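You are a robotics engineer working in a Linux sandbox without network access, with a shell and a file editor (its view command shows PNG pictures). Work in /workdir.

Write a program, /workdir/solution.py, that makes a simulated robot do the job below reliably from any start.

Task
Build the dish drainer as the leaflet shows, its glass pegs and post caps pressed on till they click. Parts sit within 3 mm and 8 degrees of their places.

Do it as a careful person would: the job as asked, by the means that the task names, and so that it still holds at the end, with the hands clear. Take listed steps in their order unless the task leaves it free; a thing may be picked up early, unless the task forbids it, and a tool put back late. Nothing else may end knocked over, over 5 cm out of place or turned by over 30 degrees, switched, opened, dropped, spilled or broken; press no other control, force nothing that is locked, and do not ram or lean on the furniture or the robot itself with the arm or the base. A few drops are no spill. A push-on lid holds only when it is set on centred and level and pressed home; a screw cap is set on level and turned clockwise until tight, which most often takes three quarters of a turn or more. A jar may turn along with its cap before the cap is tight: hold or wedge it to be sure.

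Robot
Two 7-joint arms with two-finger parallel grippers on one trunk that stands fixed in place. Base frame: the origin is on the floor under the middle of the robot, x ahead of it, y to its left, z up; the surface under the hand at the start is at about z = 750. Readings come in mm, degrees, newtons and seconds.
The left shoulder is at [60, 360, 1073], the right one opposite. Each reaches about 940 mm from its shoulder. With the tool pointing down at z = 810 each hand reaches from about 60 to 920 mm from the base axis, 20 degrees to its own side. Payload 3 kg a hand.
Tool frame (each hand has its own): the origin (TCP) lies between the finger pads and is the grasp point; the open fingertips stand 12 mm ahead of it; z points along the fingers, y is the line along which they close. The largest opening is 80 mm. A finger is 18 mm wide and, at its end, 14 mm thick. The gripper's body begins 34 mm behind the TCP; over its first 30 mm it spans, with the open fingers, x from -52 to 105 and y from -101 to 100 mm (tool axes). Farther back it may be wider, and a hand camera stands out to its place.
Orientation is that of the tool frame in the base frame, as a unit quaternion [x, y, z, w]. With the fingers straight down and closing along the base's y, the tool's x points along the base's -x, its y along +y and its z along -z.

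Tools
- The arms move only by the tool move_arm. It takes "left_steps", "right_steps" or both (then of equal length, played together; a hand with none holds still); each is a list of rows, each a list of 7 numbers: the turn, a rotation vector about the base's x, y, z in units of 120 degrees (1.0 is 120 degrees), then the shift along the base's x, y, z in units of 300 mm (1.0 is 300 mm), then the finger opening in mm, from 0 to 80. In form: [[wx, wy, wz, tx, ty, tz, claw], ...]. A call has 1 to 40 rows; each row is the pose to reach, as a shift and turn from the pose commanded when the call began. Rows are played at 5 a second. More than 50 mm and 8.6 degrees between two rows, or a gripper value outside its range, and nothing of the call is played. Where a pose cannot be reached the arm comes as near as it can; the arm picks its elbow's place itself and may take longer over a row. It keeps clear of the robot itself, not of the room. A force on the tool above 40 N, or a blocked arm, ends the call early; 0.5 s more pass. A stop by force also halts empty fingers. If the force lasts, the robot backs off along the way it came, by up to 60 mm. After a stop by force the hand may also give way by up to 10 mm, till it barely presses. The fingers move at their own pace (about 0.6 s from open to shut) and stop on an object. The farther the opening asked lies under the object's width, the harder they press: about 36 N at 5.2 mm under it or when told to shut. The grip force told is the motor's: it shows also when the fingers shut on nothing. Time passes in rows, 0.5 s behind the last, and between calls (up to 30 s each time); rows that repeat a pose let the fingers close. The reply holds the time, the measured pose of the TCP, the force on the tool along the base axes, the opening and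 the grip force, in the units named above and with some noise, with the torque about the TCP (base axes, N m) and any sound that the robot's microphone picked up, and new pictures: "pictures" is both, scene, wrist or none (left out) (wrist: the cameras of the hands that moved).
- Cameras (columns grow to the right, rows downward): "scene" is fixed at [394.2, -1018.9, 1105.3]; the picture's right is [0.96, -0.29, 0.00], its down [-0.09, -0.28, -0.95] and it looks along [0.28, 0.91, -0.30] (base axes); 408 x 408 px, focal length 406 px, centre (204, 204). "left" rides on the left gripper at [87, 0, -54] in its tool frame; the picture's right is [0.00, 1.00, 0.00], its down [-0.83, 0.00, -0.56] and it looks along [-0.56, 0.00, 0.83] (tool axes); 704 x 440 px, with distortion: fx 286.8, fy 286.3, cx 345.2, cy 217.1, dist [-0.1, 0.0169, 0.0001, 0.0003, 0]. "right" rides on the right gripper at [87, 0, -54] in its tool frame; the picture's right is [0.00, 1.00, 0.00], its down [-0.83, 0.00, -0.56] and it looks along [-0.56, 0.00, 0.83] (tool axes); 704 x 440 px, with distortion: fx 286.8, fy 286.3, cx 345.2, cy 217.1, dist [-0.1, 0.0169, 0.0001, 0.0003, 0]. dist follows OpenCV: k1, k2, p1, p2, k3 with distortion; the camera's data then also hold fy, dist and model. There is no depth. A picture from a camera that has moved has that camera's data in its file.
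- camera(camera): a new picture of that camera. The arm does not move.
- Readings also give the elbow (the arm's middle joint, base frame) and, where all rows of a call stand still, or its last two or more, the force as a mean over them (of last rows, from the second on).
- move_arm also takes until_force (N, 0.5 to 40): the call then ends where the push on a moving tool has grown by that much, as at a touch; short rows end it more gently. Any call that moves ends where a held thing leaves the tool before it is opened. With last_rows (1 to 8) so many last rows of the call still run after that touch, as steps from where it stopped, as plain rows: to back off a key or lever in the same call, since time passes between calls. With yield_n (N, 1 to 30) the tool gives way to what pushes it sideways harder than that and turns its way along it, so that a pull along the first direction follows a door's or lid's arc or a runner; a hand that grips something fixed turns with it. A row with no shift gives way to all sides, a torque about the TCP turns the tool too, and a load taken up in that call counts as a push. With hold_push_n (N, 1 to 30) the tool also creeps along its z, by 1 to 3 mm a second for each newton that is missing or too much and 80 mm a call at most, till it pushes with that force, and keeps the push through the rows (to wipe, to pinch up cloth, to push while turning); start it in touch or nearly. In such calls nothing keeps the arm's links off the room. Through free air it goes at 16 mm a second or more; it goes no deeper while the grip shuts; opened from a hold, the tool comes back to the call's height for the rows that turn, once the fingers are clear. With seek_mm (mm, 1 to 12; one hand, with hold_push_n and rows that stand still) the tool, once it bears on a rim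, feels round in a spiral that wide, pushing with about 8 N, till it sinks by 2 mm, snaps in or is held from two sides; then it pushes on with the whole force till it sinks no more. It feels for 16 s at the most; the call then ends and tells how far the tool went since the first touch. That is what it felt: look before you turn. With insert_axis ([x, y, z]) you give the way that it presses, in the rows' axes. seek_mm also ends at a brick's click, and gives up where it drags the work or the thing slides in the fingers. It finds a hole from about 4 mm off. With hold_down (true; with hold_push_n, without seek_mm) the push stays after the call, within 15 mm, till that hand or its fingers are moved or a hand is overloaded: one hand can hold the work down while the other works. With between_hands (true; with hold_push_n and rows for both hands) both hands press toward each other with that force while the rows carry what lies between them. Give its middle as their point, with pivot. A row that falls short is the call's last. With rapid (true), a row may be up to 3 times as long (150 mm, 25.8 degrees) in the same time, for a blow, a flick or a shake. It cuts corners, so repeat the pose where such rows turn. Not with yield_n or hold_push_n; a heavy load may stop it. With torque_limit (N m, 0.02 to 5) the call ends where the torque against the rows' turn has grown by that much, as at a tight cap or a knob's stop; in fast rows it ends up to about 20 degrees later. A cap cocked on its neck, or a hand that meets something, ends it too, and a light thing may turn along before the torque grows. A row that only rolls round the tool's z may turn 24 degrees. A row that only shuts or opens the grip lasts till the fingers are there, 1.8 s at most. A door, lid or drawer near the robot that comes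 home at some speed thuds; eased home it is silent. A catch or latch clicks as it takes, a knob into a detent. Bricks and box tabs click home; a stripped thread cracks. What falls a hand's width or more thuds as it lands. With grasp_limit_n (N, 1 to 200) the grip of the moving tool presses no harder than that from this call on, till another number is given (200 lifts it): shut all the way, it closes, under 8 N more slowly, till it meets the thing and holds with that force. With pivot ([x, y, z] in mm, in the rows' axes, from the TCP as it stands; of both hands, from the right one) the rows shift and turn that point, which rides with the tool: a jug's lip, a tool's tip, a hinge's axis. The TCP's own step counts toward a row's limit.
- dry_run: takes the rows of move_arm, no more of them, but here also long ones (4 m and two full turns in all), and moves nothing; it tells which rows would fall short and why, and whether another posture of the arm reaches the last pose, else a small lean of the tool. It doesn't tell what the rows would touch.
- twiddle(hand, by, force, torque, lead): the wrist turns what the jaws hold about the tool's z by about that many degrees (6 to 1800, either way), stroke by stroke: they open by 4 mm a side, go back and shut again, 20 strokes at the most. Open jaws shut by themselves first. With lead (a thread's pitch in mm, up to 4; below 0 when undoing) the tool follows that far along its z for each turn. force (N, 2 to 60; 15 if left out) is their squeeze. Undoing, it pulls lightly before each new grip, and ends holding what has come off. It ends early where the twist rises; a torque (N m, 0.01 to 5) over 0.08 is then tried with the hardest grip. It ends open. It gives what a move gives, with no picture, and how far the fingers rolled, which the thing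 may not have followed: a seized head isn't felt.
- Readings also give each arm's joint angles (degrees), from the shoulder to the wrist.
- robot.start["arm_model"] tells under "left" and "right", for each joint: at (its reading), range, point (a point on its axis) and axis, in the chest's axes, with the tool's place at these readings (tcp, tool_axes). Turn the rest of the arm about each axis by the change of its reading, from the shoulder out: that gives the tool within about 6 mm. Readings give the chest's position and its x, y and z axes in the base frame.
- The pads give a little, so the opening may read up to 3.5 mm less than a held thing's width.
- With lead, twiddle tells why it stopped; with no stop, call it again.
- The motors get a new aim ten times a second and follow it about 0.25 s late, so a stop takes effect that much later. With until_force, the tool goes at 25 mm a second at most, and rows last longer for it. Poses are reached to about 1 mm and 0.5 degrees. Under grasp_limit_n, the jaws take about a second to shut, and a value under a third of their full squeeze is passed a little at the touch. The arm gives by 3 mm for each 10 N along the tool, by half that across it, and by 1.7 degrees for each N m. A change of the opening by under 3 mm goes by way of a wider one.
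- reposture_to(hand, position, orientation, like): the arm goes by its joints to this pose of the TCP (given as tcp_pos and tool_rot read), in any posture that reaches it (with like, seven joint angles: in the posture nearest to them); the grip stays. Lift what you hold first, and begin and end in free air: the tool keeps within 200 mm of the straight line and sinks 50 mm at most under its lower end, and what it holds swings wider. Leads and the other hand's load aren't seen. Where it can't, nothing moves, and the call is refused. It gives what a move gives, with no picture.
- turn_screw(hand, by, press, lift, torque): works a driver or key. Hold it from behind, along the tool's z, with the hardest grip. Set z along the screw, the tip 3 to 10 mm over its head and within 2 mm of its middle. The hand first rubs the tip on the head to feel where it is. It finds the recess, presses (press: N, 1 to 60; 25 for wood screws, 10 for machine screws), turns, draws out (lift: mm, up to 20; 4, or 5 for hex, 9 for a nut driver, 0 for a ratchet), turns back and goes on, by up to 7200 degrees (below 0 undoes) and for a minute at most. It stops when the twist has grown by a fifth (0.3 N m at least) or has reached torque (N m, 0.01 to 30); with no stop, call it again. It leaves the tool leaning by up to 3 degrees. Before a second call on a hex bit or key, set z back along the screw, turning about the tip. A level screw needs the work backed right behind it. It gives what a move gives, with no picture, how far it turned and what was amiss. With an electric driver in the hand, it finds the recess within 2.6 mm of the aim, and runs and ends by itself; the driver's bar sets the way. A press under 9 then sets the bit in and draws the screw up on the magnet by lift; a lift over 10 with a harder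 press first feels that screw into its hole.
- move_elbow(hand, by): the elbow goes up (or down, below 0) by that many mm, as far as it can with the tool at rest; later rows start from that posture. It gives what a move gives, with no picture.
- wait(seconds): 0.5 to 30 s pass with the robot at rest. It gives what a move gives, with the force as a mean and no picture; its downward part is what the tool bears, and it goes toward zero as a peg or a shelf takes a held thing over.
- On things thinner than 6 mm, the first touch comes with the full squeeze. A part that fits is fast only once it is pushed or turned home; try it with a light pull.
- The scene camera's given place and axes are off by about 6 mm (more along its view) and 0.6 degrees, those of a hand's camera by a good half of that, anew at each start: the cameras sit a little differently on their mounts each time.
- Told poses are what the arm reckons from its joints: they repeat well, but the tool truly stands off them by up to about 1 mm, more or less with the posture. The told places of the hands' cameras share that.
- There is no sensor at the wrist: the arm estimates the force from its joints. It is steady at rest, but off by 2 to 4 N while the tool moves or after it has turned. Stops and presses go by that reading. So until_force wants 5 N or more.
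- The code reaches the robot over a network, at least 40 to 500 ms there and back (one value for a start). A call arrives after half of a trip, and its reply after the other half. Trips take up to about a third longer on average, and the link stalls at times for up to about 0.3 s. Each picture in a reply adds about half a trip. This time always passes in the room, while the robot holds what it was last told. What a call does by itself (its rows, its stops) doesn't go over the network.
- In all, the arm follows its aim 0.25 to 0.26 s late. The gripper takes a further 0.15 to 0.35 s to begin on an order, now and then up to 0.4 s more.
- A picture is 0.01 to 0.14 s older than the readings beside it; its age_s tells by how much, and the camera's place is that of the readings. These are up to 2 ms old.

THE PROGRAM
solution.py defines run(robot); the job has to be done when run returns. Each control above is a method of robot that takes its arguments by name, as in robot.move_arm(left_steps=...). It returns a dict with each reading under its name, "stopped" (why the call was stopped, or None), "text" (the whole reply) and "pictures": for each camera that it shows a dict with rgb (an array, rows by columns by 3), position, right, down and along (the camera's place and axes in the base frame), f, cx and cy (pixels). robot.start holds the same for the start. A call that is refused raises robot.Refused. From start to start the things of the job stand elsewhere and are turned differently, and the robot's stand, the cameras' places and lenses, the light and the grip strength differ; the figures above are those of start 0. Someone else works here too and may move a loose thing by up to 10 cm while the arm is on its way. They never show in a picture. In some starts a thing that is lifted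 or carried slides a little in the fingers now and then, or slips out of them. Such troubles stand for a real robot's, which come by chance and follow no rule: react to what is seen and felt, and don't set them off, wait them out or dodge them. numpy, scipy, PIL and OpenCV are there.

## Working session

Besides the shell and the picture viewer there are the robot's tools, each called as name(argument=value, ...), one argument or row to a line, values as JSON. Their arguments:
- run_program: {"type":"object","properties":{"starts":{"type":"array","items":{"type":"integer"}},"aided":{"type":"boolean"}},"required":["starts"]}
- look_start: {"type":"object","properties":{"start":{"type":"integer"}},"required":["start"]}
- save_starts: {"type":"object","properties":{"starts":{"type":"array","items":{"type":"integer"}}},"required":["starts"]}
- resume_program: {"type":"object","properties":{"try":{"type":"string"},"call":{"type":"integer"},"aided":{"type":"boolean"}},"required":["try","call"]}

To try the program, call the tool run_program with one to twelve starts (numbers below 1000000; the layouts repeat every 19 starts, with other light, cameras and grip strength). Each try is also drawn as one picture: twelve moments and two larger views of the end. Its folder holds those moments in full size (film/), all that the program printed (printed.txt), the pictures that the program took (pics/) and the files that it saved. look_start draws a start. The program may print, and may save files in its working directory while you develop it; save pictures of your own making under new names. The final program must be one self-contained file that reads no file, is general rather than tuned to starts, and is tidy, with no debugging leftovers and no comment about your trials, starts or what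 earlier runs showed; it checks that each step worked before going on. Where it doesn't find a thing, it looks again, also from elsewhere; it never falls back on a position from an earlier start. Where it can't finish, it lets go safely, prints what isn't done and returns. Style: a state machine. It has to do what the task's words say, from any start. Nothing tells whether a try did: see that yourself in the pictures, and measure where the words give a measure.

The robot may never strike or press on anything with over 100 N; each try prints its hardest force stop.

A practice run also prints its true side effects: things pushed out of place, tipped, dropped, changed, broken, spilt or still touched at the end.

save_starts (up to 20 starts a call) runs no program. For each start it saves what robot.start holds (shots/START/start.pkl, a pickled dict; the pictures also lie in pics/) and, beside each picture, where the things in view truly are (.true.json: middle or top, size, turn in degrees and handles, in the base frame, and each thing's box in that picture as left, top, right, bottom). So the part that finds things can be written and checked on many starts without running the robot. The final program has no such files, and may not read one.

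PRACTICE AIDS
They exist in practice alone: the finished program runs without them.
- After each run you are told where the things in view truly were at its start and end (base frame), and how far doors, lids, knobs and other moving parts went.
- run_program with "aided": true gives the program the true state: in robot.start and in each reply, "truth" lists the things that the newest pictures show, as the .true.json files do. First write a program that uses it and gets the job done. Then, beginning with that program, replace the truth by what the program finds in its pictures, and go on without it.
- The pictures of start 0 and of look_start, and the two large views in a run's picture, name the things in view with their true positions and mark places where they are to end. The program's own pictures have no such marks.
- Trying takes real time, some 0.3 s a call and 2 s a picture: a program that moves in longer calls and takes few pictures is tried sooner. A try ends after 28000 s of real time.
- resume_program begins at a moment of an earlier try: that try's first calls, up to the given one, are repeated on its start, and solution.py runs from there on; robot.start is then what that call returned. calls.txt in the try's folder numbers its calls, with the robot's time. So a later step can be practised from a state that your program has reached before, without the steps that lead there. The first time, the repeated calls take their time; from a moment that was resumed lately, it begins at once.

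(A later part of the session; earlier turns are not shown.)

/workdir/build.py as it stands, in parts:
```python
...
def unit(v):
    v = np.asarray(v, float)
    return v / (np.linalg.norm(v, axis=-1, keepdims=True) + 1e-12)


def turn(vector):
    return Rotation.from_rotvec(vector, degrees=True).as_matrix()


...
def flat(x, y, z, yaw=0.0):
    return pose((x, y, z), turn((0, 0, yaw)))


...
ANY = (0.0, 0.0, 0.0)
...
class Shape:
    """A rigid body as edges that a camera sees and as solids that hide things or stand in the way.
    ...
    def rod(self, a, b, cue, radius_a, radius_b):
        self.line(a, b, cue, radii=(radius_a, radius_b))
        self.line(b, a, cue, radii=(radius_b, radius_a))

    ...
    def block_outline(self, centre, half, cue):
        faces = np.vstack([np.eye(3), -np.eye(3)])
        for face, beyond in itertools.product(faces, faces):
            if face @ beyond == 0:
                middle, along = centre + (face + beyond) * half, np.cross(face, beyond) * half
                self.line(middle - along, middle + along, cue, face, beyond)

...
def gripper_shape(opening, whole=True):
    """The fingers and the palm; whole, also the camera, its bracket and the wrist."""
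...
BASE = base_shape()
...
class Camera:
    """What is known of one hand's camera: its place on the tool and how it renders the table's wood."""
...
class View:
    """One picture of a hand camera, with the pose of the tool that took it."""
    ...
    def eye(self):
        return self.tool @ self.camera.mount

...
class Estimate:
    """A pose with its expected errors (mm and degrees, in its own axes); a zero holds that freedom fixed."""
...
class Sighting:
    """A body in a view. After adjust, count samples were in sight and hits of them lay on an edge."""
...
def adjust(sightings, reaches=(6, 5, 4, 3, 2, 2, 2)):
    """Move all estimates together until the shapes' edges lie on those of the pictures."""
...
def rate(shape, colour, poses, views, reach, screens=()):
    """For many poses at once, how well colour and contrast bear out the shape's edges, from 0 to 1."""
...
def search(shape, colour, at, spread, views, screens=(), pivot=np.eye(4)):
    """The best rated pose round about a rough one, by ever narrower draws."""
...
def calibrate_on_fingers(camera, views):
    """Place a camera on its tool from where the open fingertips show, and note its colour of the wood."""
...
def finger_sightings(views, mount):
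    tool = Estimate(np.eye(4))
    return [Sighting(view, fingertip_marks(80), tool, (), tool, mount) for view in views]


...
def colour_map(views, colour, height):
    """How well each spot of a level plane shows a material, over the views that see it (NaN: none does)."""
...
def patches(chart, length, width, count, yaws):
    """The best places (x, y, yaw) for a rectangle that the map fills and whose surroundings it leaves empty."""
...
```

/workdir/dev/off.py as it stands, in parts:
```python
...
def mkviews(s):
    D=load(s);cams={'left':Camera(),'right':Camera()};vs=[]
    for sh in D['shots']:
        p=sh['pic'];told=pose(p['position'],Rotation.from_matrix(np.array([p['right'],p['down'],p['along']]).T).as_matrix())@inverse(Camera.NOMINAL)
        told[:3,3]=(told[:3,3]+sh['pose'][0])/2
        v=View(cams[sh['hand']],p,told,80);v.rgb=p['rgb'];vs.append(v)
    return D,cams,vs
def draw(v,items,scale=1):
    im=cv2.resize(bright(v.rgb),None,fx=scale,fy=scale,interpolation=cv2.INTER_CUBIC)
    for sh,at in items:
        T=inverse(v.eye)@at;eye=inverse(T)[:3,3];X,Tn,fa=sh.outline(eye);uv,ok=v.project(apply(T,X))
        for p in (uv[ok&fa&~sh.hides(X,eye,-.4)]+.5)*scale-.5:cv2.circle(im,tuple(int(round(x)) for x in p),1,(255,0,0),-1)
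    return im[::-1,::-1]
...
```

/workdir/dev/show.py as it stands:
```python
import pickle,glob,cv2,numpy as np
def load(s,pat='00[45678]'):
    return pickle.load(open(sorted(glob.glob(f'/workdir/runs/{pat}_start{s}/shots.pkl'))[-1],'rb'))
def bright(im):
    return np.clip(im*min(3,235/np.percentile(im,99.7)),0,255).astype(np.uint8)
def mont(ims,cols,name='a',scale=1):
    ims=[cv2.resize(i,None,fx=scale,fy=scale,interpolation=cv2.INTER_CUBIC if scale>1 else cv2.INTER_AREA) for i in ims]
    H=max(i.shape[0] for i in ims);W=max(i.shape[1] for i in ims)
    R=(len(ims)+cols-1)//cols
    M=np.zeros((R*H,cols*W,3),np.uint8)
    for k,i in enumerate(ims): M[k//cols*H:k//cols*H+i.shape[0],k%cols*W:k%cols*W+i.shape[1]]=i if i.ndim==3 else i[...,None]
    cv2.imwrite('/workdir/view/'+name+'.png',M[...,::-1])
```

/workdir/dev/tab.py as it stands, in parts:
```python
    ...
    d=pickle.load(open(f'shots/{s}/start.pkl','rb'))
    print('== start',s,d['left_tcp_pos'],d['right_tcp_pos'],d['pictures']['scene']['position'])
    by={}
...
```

run_program(
  starts=[2,3,5,6,9,14],
  aided=true,
)

```text
start 2: the program ran to its end; ended at 20 s after 10 calls; force stops 0; side effects: none; picture: runs/007_start2/film.png
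truly, at the start (base frame, mm): drainer base middle [661.0, -20.0, 766.0], turned 14.0 degrees; plate hoop middle [542.0, 240.0, 795.0], turned -2.0 degrees; plate hoop middle [587.0, 239.0, 795.0], turned -2.0 degrees; plate hoop middle [632.0, 237.0, 795.0], turned -2.0 degrees; plate hoop middle [677.0, 236.0, 795.0], turned -2.0 degrees; plate hoop middle [722.0, 234.0, 795.0], turned -2.0 degrees; cutlery cup middle [590.0, 438.0, 794.0], turned 158.0 degrees; corner post middle [543.0, 346.0, 817.0], turned 88.0 degrees; corner post middle [595.0, 345.0, 817.0], turned 88.0 degrees; corner post middle [647.0, 343.0, 817.0], turned 88.0 degrees; corner post middle [699.0, 341.0, 817.0], turned 88.0 degrees; long rail middle [655.0, -211.0, 772.0], turned 0.0 degrees; short rail middle [595.0, -321.0, 772.0], turned -90.0 degrees; long rail middle [655.0, -263.0, 772.0], turned 0.0 degrees; short rail middle [536.0, -444.0, 761.0], turned 132.0 degrees; glass peg middle [751.0, 339.0, 798.0], turned 88.0 degrees
truly, at the end (base frame, mm): drainer base middle [661.0, -20.0, 766.0], turned 14.0 degrees; plate hoop middle [542.0, 240.0, 795.0], turned -2.0 degrees; plate hoop middle [587.0, 239.0, 795.0], turned -2.0 degrees; plate hoop middle [632.0, 237.0, 795.0], turned -2.0 degrees; plate hoop middle [677.0, 236.0, 795.0], turned -2.0 degrees; plate hoop middle [722.0, 234.0, 795.0], turned -2.0 degrees; cutlery cup middle [590.0, 438.0, 794.0], turned 158.0 degrees; corner post middle [543.0, 346.0, 817.0], turned 88.0 degrees; corner post middle [595.0, 345.0, 817.0], turned 88.0 degrees; corner post middle [647.0, 343.0, 817.0], turned 88.0 degrees; corner post middle [699.0, 341.0, 817.0], turned 88.0 degrees; long rail middle [655.0, -211.0, 772.0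], turned 0.0 degrees; short rail middle [595.0, -321.0, 772.0], turned -90.0 degrees; long rail middle [655.0, -263.0, 772.0], turned 0.0 degrees; short rail middle [536.0, -444.0, 761.0], turned 132.0 degrees; glass peg middle [751.0, 339.0, 798.0], turned 88.0 degrees

start 3: the program ran to its end; ended at 23 s after 10 calls; force stops 0; side effects: none; picture: runs/007_start3/film.png
truly, at the start (base frame, mm): drainer base middle [692.0, 0.0, 766.0], turned -170.0 degrees; plate hoop middle [546.0, 234.0, 795.0], turned 3.0 degrees; plate hoop middle [591.0, 237.0, 795.0], turned 3.0 degrees; plate hoop middle [636.0, 240.0, 795.0], turned 3.0 degrees; plate hoop middle [681.0, 243.0, 795.0], turned 3.0 degrees; plate hoop middle [726.0, 245.0, 795.0], turned 3.0 degrees; cutlery cup middle [643.0, 458.0, 794.0], turned -90.0 degrees; corner post middle [538.0, 340.0, 817.0], turned 93.0 degrees; corner post middle [589.0, 343.0, 817.0], turned 93.0 degrees; corner post middle [641.0, 346.0, 817.0], turned 93.0 degrees; corner post middle [693.0, 350.0, 817.0], turned 93.0 degrees; long rail middle [655.0, -211.0, 772.0], turned 0.0 degrees; short rail middle [546.0, -428.0, 756.0], turned -102.0 degrees; long rail middle [655.0, -263.0, 772.0], turned 0.0 degrees; short rail middle [580.0, -310.0, 772.0], turned 92.0 degrees; glass peg middle [745.0, 353.0, 798.0], turned 93.0 degrees
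truly, at the end (base frame, mm): drainer base middle [692.0, 0.0, 766.0], turned -170.0 degrees; plate hoop middle [546.0, 234.0, 795.0], turned 3.0 degrees; plate hoop middle [591.0, 237.0, 795.0], turned 3.0 degrees; plate hoop middle [636.0, 240.0, 795.0], turned 3.0 degrees; plate hoop middle [681.0, 243.0, 795.0], turned 3.0 degrees; plate hoop middle [726.0, 245.0, 795.0], turned 3.0 degrees; cutlery cup middle [643.0, 458.0, 794.0], turned -90.0 degrees; corner post middle [538.0, 340.0, 817.0], turned 93.0 degrees; corner post middle [589.0, 343.0, 817.0], turned 93.0 degrees; corner post middle [641.0, 346.0, 817.0], turned 93.0 degrees; corner post middle [693.0, 350.0, 817.0], turned 93.0 degrees; long rail middle [655.0, -211.0, 772.0], turned 0.0 degrees; short rail middle [546.0, -428.0, 756.0], turned -102.0 degrees; long rail middle [655.0, -263.0, 772.0], turned 0.0 degrees; short rail middle [580.0, -310.0, 772.0], turned 92.0 degrees; glass peg middle [745.0, 353.0, 798.0], turned 93.0 degrees

start 5: the program ran to its end; ended at 325 s after 160 calls; force stops 0; side effects: none; picture: runs/007_start5/film.png
truly, at the start (base frame, mm): drainer base middle [580.0, 97.0, 766.0], turned -90.0 degrees; plate hoop middle [446.0, 331.0, 795.0], turned 0.0 degrees; plate hoop middle [491.0, 331.0, 795.0], turned 0.0 degrees; plate hoop middle [536.0, 331.0, 795.0], turned 0.0 degrees; plate hoop middle [581.0, 331.0, 795.0], turned 0.0 degrees; plate hoop middle [626.0, 331.0, 795.0], turned 0.0 degrees; cutlery cup middle [518.0, 599.0, 794.0], turned -10.0 degrees; corner post middle [443.0, 437.0, 817.0], turned 90.0 degrees; corner post middle [495.0, 437.0, 817.0], turned 90.0 degrees; corner post middle [547.0, 437.0,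 817.0], turned 90.0 degrees; corner post middle [599.0, 437.0, 817.0], turned 90.0 degrees; long rail middle [405.0, 23.0, 760.0], turned -84.0 degrees; short rail middle [488.0, -219.0, 772.0], turned -87.0 degrees; long rail middle [544.0, -158.0, 772.0], turned 3.0 degrees; short rail middle [439.0, -350.0, 756.0], turned 59.0 degrees; glass peg middle [651.0, 437.0, 798.0], turned 90.0 degrees
truly, at the end (base frame, mm): drainer base middle [580.0, 97.0, 766.0], turned -90.0 degrees; plate hoop middle [446.0, 331.0, 795.0], turned 0.0 degrees; plate hoop middle [491.0, 331.0, 795.0], turned 0.0 degrees; plate hoop middle [536.0, 331.0, 795.0], turned 0.0 degrees; plate hoop middle [581.0, 331.0, 795.0], turned 0.0 degrees; plate hoop middle [626.0, 331.0, 795.0], turned 0.0 degrees; cutlery cup middle [518.0, 599.0, 794.0], turned -10.0 degrees; corner post middle [443.0, 437.0, 817.0], turned 90.0 degrees; corner post middle [495.0, 437.0, 817.0], turned 90.0 degrees; corner post middle [547.0, 437.0, 817.0], turned 90.0 degrees; corner post middle [599.0, 437.0, 817.0], turned 90.0 degrees; long rail middle [405.0, 23.0, 760.0], turned -84.0 degrees; short rail middle [488.0, -219.0, 772.0], turned -87.0 degrees; long rail middle [544.0, -158.0, 772.0], turned 3.0 degrees; short rail middle [439.0, -350.0, 756.0], turned 59.0 degrees; glass peg middle [651.0, 437.0, 798.0], turned 90.0 degrees
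by 377.0 mm and 0.0 degrees; no clear posture reaches the last pose from here)', 'right hand would fall short': 'row 2 (row 2: the arm is stretched; short by 377.0 mm and 0.0 degrees; no clear posture reaches the last pose from here)', 'truth': [{'name': 'drainer base', 'centre': [580.0, 97.0, 766.0], 'size': [300.0, 190.0, 32.0], 'yaw': -90.0, 'tilt': 0, 'foot_top_z': [750.0, 782.0]}, {'name': 'plate hoop', 'centre': [446.0, 331.0, 795.0], 'size': [6.0, 100.0, 74.0], 'yaw': 0.0, 'tilt': 0, 'foot_top_z': [758.0, 832.0]}, {'name': 'plate hoop', 'centre': [491.0, 331.0, 795.0], 'size': [6.0, 100.0, 74.0], 'yaw': 0.0, 'tilt': 0, 'foot_top_z': [758.0, 832.0]}, {'name': 'plate hoop', 'centre': [536.0, 331.0, 795.0], 'size': [6.0, 100.0, 74.0], 'yaw': 0.0, 'tilt': 0, 'foot_top_z': [758.0, 832.0]}, {'name': 'plate hoop', 'centre': [581.0, 331.0, 795.0], 'size': [6.0, 100.0, 74.0], 'yaw': 0.0, 'tilt': 0, 'foot_top_z': [758.0, 832.0]}, {'name': 'plate hoop', 'centre': [626.0, 331.0, 795.0], 'size': [6.0, 100.0, 74.0], 'yaw': 0.0, 'tilt': 0, 'foot_top_z': [758.0, 832.0]}, {'name': 'cutlery cup', 'centre': [518.0, 599.0, 794.0], 'size': [55.0, 55.0, 88.0], 'yaw': -10.0, 'tilt': 0, 'foot_top_z': [750.0, 838.0]}, {'name': 'corner post', 'centre': [443.0, 437.0, 817.0], 'size': [16.0, 16.0, 119.0], 'yaw': 90.0, 'tilt': 0, 'foot_top_z': [758.0, 877.0]}, {'name': 'corner post', 'centre': [495.0, 437.0, 817.0], 'size': [16.0, 16.0, 119.0], 'yaw': 90.0, 'tilt': 0, 'foot_top_z': [758.0, 877.0]}, {'name': 'corner post', 'centre': [547.0, 437.0, 817.0], 'size': [16.0, 16.0, 119.0], 'yaw': 90.0, 'tilt': 0, 'foot_top_z': [758.0, 877.0]}, {'name': 'corner post', 'centre': [599.0, 437.0, 817.0], 'size': [16.0, 16.0, 119.0], 'yaw': 90.0, 'tilt': 0, 'foot_top_z': [758.0, 877.0]}, {'name': 'long rail',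 'centre': [405.0, 23.0, 760.0], 'size': [290.0, 22.0, 12.0], 'yaw': -84.0, 'tilt': 2, 'foot_top_z': [750.0, 771.0]}, {'name': 'short rail', 'centre': [488.0, -219.0, 772.0], 'size': [22.0, 178.0, 12.0], 'yaw': -87.0, 'tilt': 0, 'foot_top_z': [766.0, 778.0]}, {'name': 'long rail', 'centre': [544.0, -158.0, 772.0], 'size': [290.0, 22.0, 12.0], 'yaw': 3.0, 'tilt': 0, 'foot_top_z': [766.0, 778.0]}, {'name': 'short rail', 'centre': [439.0, -350.0, 756.0], 'size': [22.0, 178.0, 12.0], 'yaw': 59.0, 'tilt': 0, 'foot_top_z': [750.0, 762.0]}, {'name': 'glass peg', 'centre': [651.0, 437.0, 798.0], 'size': [16.0, 16.0, 80.0], 'yaw': 90.0, 'tilt': 0, 'foot_top_z': [758.0, 838.0]}], 'pictures': {}}

start 6: the program ran to its end; ended at 24 s after 10 calls; force stops 0; side effects: none; picture: runs/007_start6/film.png
truly, at the start (base frame, mm): drainer base middle [707.0, 61.0, 766.0], turned -91.0 degrees; plate hoop middle [527.0, 297.0, 795.0], turned 0.0 degrees; plate hoop middle [572.0, 297.0, 795.0], turned 0.0 degrees; plate hoop middle [617.0, 297.0, 795.0], turned 0.0 degrees; plate hoop middle [662.0, 297.0, 795.0], turned 0.0 degrees; plate hoop middle [707.0, 297.0, 795.0], turned 0.0 degrees; cutlery cup middle [539.0, 108.0, 794.0], turned -85.0 degrees; corner post middle [525.0, 403.0, 817.0], turned 90.0 degrees; corner post middle [577.0, 403.0, 817.0], turned 90.0 degrees; corner post middle [629.0, 403.0, 817.0], turned 90.0 degrees; corner post middle [681.0, 403.0, 817.0], turned 90.0 degrees; long rail middle [655.0, -161.0, 772.0], turned 0.0 degrees; short rail middle [595.0, -271.0, 772.0], turned -90.0 degrees; long rail middle [655.0, -213.0, 772.0], turned 0.0 degrees; short rail middle [805.0, -311.0, 764.0], turned -62.0 degrees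; glass peg middle [733.0, 403.0, 798.0], turned 90.0 degrees
truly, at the end (base frame, mm): drainer base middle [707.0, 61.0, 766.0], turned -91.0 degrees; plate hoop middle [527.0, 297.0, 795.0], turned 0.0 degrees; plate hoop middle [572.0, 297.0, 795.0], turned 0.0 degrees; plate hoop middle [617.0, 297.0, 795.0], turned 0.0 degrees; plate hoop middle [662.0, 297.0, 795.0], turned 0.0 degrees; plate hoop middle [707.0, 297.0, 795.0], turned 0.0 degrees; cutlery cup middle [539.0, 108.0, 794.0], turned -85.0 degrees; corner post middle [525.0, 403.0, 817.0], turned 90.0 degrees; corner post middle [577.0, 403.0, 817.0], turned 90.0 degrees; corner post middle [629.0, 403.0, 817.0], turned 90.0 degrees; corner post middle [681.0, 403.0, 817.0], turned 90.0 degrees; long rail middle [655.0, -161.0, 772.0], turned 0.0 degrees; short rail middle [595.0, -271.0, 772.0], turned -90.0 degrees; long rail middle [655.0, -213.0, 772.0], turned 0.0 degrees; short rail middle [805.0, -311.0, 764.0], turned -62.0 degrees; glass peg middle [733.0, 403.0, 798.0], turned 90.0 degrees

start 9: the program ran to its end; ended at 22 s after 10 calls; force stops 0; side effects: none; picture: runs/007_start9/film.png
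truly, at the start (base frame, mm): drainer base middle [577.0, 111.0, 766.0], turned 2.0 degrees; plate hoop middle [501.0, 334.0, 795.0], turned 5.0 degrees; plate hoop middle [546.0, 338.0, 795.0], turned 5.0 degrees; plate hoop middle [591.0, 342.0, 795.0], turned 5.0 degrees; plate hoop middle [635.0, 347.0, 795.0], turned 5.0 degrees; plate hoop middle [680.0, 351.0, 795.0], turned 5.0 degrees; cutlery cup middle [773.0, 399.0, 802.0], turned -126.0 degrees; corner post middle [489.0, 439.0, 817.0], turned 95.0 degrees; corner post middle [541.0, 444.0, 817.0], turned 95.0 degrees; corner post middle [593.0, 449.0, 817.0], turned 95.0 degrees; corner post middle [644.0, 454.0, 817.0], turned 95.0 degrees; long rail middle [591.0, -97.0, 772.0], turned 0.0 degrees; short rail middle [545.0, -221.0, 772.0], turned -90.0 degrees; long rail middle [624.0, -166.0, 772.0], turned 0.0 degrees; short rail middle [495.0, -348.0, 756.0], turned -74.0 degrees; glass peg middle [696.0, 459.0, 798.0], turned 95.0 degrees
truly, at the end (base frame, mm): drainer base middle [577.0, 111.0, 766.0], turned 2.0 degrees; plate hoop middle [501.0, 334.0, 795.0], turned 5.0 degrees; plate hoop middle [546.0, 338.0, 795.0], turned 5.0 degrees; plate hoop middle [591.0, 342.0, 795.0], turned 5.0 degrees; plate hoop middle [635.0, 347.0, 795.0], turned 5.0 degrees; plate hoop middle [680.0, 351.0, 795.0], turned 5.0 degrees; cutlery cup middle [773.0, 399.0, 802.0], turned -126.0 degrees; corner post middle [489.0, 439.0, 817.0], turned 95.0 degrees; corner post middle [541.0, 444.0, 817.0], turned 95.0 degrees; corner post middle [593.0, 449.0, 817.0], turned 95.0 degrees; corner post middle [644.0, 454.0, 817.0], turned 95.0 degrees; long rail middle [591.0, -97.0, 772.0], turned 0.0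 degrees; short rail middle [545.0, -221.0, 772.0], turned -90.0 degrees; long rail middle [624.0, -166.0, 772.0], turned 0.0 degrees; short rail middle [495.0, -348.0, 756.0], turned -74.0 degrees; glass peg middle [696.0, 459.0, 798.0], turned 95.0 degrees

start 14: the program ran to its end; ended at 23 s after 10 calls; force stops 0; side effects: none; picture: runs/007_start14/film.png
truly, at the start (base frame, mm): drainer base middle [636.0, 5.0, 766.0], turned 90.0 degrees; plate hoop middle [535.0, 238.0, 795.0], turned 0.0 degrees; plate hoop middle [580.0, 238.0, 795.0], turned 0.0 degrees; plate hoop middle [625.0, 238.0, 795.0], turned 0.0 degrees; plate hoop middle [670.0, 237.0, 795.0], turned 0.0 degrees; plate hoop middle [715.0, 237.0, 795.0], turned 0.0 degrees; cutlery cup middle [570.0, 474.0, 794.0], turned -31.0 degrees; corner post middle [533.0, 344.0, 817.0], turned 90.0 degrees; corner post middle [585.0, 344.0, 817.0], turned 90.0 degrees; corner post middle [637.0, 344.0, 817.0], turned 90.0 degrees; corner post middle [689.0, 343.0, 817.0], turned 90.0 degrees; long rail middle [636.0, -201.0, 772.0], turned -2.0 degrees; short rail middle [615.0, -304.0, 772.0], turned -82.0 degrees; long rail middle [634.0, -253.0, 772.0], turned -2.0 degrees; short rail middle [577.0, -459.0, 760.0], turned 22.0 degrees; glass peg middle [741.0, 343.0, 798.0], turned 90.0 degrees
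truly, at the end (base frame, mm): drainer base middle [636.0, 5.0, 766.0], turned 90.0 degrees; plate hoop middle [535.0, 238.0, 795.0], turned 0.0 degrees; plate hoop middle [580.0, 238.0, 795.0], turned 0.0 degrees; plate hoop middle [625.0, 238.0, 795.0], turned 0.0 degrees; plate hoop middle [670.0, 237.0, 795.0], turned 0.0 degrees; plate hoop middle [715.0, 237.0, 795.0], turned 0.0 degrees; cutlery cup middle [570.0, 474.0, 794.0], turned -31.0 degrees; corner post middle [533.0, 344.0, 817.0], turned 90.0 degrees; corner post middle [585.0, 344.0, 817.0], turned 90.0 degrees; corner post middle [637.0, 344.0, 817.0], turned 90.0 degrees; corner post middle [689.0, 343.0, 817.0], turned 90.0 degrees; long rail middle [636.0, -201.0, 772.0], turned -2.0 degrees; short rail middle [615.0, -304.0, 772.0], turned -82.0 degrees; long rail middle [634.0, -253.0, 772.0], turned -2.0 degrees; short rail middle [577.0, -459.0, 760.0], turned 22.0 degrees; glass peg middle [741.0, 343.0, 798.0], turned 90.0 degrees
```

```bash
cd /workdir && sed -E "s/, 'truth'.*//" runs/007_start5/printed.txt | cut -c1-700; cd dev; cat > t.py <<'EOF'
from off import *
log=pickle.load(open('../runs/007_start5/log.pkl','rb'));Sh=np.array([60,-360,1073.])
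for p,yaw,pitch,a,b,d in log[:24]:
    az=np.degrees(np.arctan2(p[1]+360,p[0]-60));n=turn((0,0,az))@[0,1,0]
    print(round(np.hypot(p[0]-60,p[1]+360)),round(az),round(yaw-az),pitch,'side',round((a['right_elbow']-Sh)@n),round((b['right_elbow']-Sh)@n),np.round(b['right_joint angles']),round(np.linalg.norm(np.subtract(b['right_tcp_pos'],p)),1),d.get('right hand would fall short','')[:60])
D=load(5,'007')
mont([bright(D['shots'][8]['pic']['rgb'])[::-1,::-1]],1)
EOF
python t.py
```

```text
{'stopped': None, 'text': 'every row is in reach', 'every row is in reach': ''
{'stopped': None, 'text': 'every row is in reach', 'every row is in reach': ''
{'stopped': None, 'text': 'right hand would fall short: row 1 (row 1: joint 2, 7 at its end (1 is at the shoulder); short by 1.0 mm and 46.0 degrees; another posture of the arm reaches the last pose)', 'right hand would fall short': 'row 1 (row 1: joint 2, 7 at its end (1 is at the shoulder); short by 1.0 mm and 46.0 degrees; another posture of the arm reaches the last pose)'
{'stopped': None, 'text': 'right hand would fall short: row 1 (row 1: joint 2, 7 at its end (1 is at the shoulder); short by 1.0 mm and 22.0 degrees; another posture of the arm reaches the last pose)', 'right hand would fall short': 'row 1 (row 1: joint 2, 7 at its end (1 is at the shoulder); short by 1.0 mm and 22.0 degrees; another posture of the arm reaches the last pose)'
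{'stopped': None, 'text': 'right hand would fall short: row 1 (row 1: the arm would meet the other arm; short by 132.0 mm and 0.0 degrees; no clear posture reaches the last pose from here)', 'right hand would fall short': 'row 1 (row 1: the arm would meet the other arm; short by 132.0 mm and 0.0 degrees; no clear posture reaches the last pose from here)'
{'stopped': None, 'text': 'right hand would fall short: row 2 (row 2: the arm is stretched; short by 377.0 mm and 0.0 degrees; no clear posture reaches the last pose from here)', 'right hand would fall short': 'row 2 (row 2: the arm is stretched; short by 377.0 mm and 0.0 degrees; no clear posture reaches the last pose from here)'
604 5 -89 -45 side 33 101 [ 47.  27. -35. 110. -34.  61. 119.] 0.6 
717 27 63 -45 side -17 -103 [ -9.  36.  34.  98.  37.  41. -98.] 0.4 
659 15 152 -30 side -40 -57 [  -3.   48.   23.   64.   -3.   97. -150.] 0.3 
469 40 -91 45 side -305 -305 [ -44.   99.  106.  132.  -86.  107. -208.] 22.0 row 1 (row 1: joint 2, 7 at its end (1 is at the shoulder); 
637 1 133 -45 side -230 -180 [ -47.   85.   90.   65.  -43.  110. -108.] 1.2 
488 14 -92 20 side -296 -295 [ -66.   99.  106.  129.  -87.  107. -209.] 10.8 row 1 (row 1: joint 2, 7 at its end (1 is at the shoulder); 
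464 29 75 -30 side -282 -323 [-73.  83.  94. 141. -64.  62. -40.] 0.8 
620 35 165 30 side -237 -267 [ -40.   70.   89.  124. -103.   66. -109.] 0.7 
656 19 86 30 side -207 -130 [-24.  56.  72.  91. -77.  96. -46.] 0.9 
478 31 42 -30 side -261 -311 [-73.  73.  92. 146. -78.  46.  -1.] 0.6 
499 17 140 -45 side -286 -274 [ -56.   82.   91.  104.  -39.  102. -105.] 0.1 
528 20 -13 45 side -222 -178 [-32.  59.  71.  88. -29. 111.  40.] 0.9 
592 8 6 -30 side -210 -234 [-73.  50.  81. 129. -87.  36.  49.] 0.9 
490 24 -77 45 side -161 -282 [-66.  61.  85. 127. -20.  63.  87.] 0.8 
695 23 -36 30 side -146 -79 [ -4.  69.  60.  43. -32. 108.  49.] 0.4 
391 12 -59 45 side -192 -275 [-88.  57.  90. 136. -18.  74.  72.] 1.0 
598 27 -38 30 side -159 -179 [-27.  54.  68.  90. -26.  88.  56.] 0.7 
514 3 -75 -45 side -100 109 [ 85.  18. -73. 135. -41.  45. 117.] 1.3 
584 6 81 45 side 46 128 [ 58.  30. -45. 109. -24.  65. -60.] 0.6 
647 8 -72 -45 side 114 239 [ 80.  57. -73. 112.  14.  40.  76.] 0.4 
684 29 19 20 side 57 56 [ 48.  47. -28.  66.  12.  89. -25.] 0.9 
563 12 67 45 side 36 112 [ 56.  29. -37. 105. -21.  76. -50.] 1.1 
724 28 21 45 side 54 24 [ 38.  65. -25.  34.  14. 104. -25.] 1.5 row 1 (row 1: the arm is stretched; short by 1.0 mm and 24.0
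573 16 112 30 side 14 33 [ 42.  11. -21. 126. -38.  42. -78.] 0.8 
```

View /workdir/view/a.png

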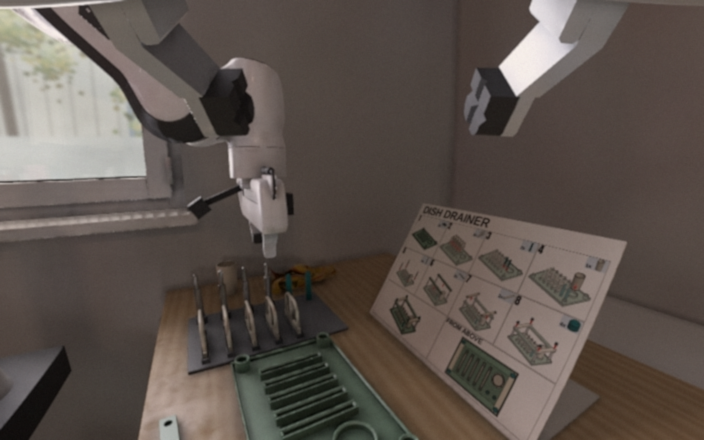

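```bash
cd /workdir
cd dev && cat >> off.py <<'EOF'
import os
def survey_data(s,run=None):
    if run is None and s in S:
        D,cams,vs=mkviews(s);return D,cams,vs[:4]+vs[8:12]+vs[4:8]+vs[12:18]
    D=load(s,run or '007');cams={'left':Camera(),'right':Camera()};vs=[]
    for sh in D['shots']:
        v=View(cams[sh['hand']],sh['pic'],sh['tool'],sh['w']);v.rgb=sh['pic']['rgb'];v.tag=sh['tag'];vs.append(v)
    return D,cams,vs
def calibrated(s,run=None):
    D,cams,vs=survey_data(s,run);f=f'/workdir/dev/cache/cal{s}{run}.pkl'
    if not os.path.exists(f):
        rv,lv,sv=vs[:4],vs[4:8],vs[:8]
        calibrate_on_fingers(cams['right'],rv);calibrate_on_fingers(cams['left'],lv)
        x,y,a=patches(colour_map(sv,'green',762),300,190,1,range(0,180,3))[0]
        c=[search(BASE,None,flat(x,y,750,a+k),(4,4,0,0,0,1.5),sv[2:6]) for k in(0,180)];at=c[rate(BASE,None,c,sv,2).argmax()]
        body=Estimate(at,(5,5,.3,0,0,2));mounts={c:Estimate(c.mount,(2,2,2,.3,.3,.3)) for c in cams.values()}
        adjust([Sighting(v,BASE,body,mount=mounts[v.camera]) for v in sv]+finger_sightings(rv,mounts[cams['right']])+finger_sightings(lv,mounts[cams['left']]))
        pickle.dump(({h:(mounts[c].at,c.wood) for h,c in cams.items()},body.at),open(f,'wb'))
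    m,B=pickle.load(open(f,'rb'))
    for h in cams: cams[h].mount,cams[h].wood=m[h]
    return D,cams,vs,B
def ray(v,uv):
    r=cv2.undistortPoints(((np.array(uv,float)-v.centre)/v.focal).reshape(-1,1,2),np.eye(3),np.array(v.distortion))[0,0]
    return v.eye[:3,3],v.eye[:3,:3]@[*r,1]
EOF
mkdir -p cache; export OMP_NUM_THREADS=1; cat > t.py <<'EOF'
from off import *
for s in range(19): calibrated(s)
D,c,vs,B=calibrated(5);v=vs[8]
def hit(u,w,k,val):
    o,d=ray(v,(703-u,439-w));return o+d*(val-o[k])/d[k]
a,b=hit(369,312,2,750),hit(520,439,2,750);print('foot',a,b)
d=unit(b-a);print('stand',hit(598,393,2,750),hit(552,430,2,750))
o,r=ray(v,(703-420,439-205));tl=o+r*((a-o)@d)/(r@d);print('tl',tl,'tr',hit(627,241,2,tl[2]))
w=hit(166,290,2,750);print('corner',w,hit(385,254,2,750))
for dy in(0,30,60): print('sill',hit(199,223,1,w[1]-dy),hit(193,210,1,w[1]-dy),hit(172,195,1,w[1]))
D,c,vs,B=calibrated(4,'006');ims=[]
for i in (15,35,65,85):
    G=Shape(4)
    for rnd,cen,half in gripper_shape(vs[i-1].opening).solids[6:]:
        if rnd: G.rod(cen-[0,0,half[2]],cen+[0,0,half[2]],ANY,half[0],half[0])
    for cen,half in (((0,0,-51),(20,101,15)),((0,0,-95),(30,103,30)),((-36,0,-85),(16,25,25)),((90,0,-57),(17,22,20))): G.block_outline(np.array(cen,float),np.array(half,float),ANY)
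    ims.append(draw(vs[i],[(G,vs[i-1].tool)],1.6)[:460,330:830])
mont(ims,2)
EOF
python t.py
```

```text
Traceback (most recent call last):
  File "/workdir/dev/t.py", line 2, in <module>
    for s in range(19): calibrated(s)
                        ~~~~~~~~~~^^^
  File "/workdir/dev/off.py", line 30, in calibrated
    D,cams,vs=survey_data(s,run);f=f'/workdir/dev/cache/cal{s}{run}.pkl'
              ~~~~~~~~~~~^^^^^^^
  File "/workdir/dev/off.py", line 24, in survey_data
    D,cams,vs=mkviews(s);return D,cams,vs[:4]+vs[8:12]+vs[4:8]+vs[12:18]
              ~~~~~~~^^^
  File "/workdir/dev/off.py", line 11, in mkviews
    told[:3,3]=(told[:3,3]+sh['pose'][0])/2
                           ~~^^^^^^^^
KeyError: 'pose'
```

View /workdir/view/a.png

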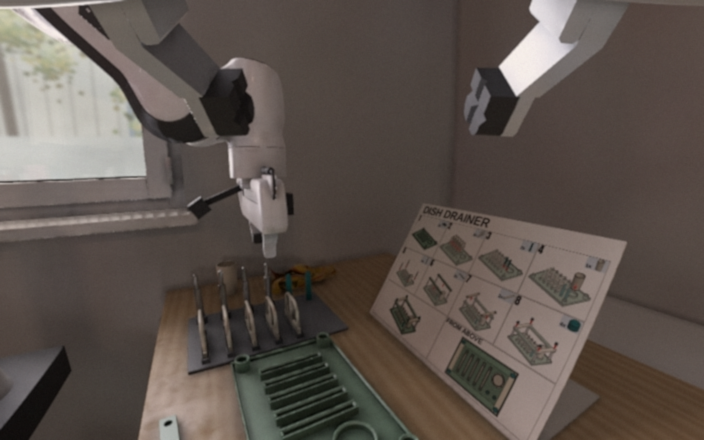

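```bash
cd /workdir/dev && sed -i "s/pat='00\[45678\]'/pat='00[45]'/" show.py && export OMP_NUM_THREADS=1 && python t.py
```

```text
foot [821.23 310.89 750.  ] [804.68 -96.8  750.  ]
stand [ 989.56 -124.96  750.  ] [ 855.17 -115.03  750.  ]
tl [ 968.46  304.92 1009.  ] tr [ 974.86 -120.53 1009.  ]
corner [357.96 709.03 750.  ] [1135.79  683.13  750.  ]
sill [471.04 709.03 943.07] [458.46 709.03 983.53] [ 407.41  709.03 1031.15]
sill [471.   679.03 948.24] [458.82 679.03 987.41] [ 407.41  709.03 1031.15]
sill [470.96 649.03 953.41] [459.18 649.03 991.3 ] [ 407.41  709.03 1031.15]
```

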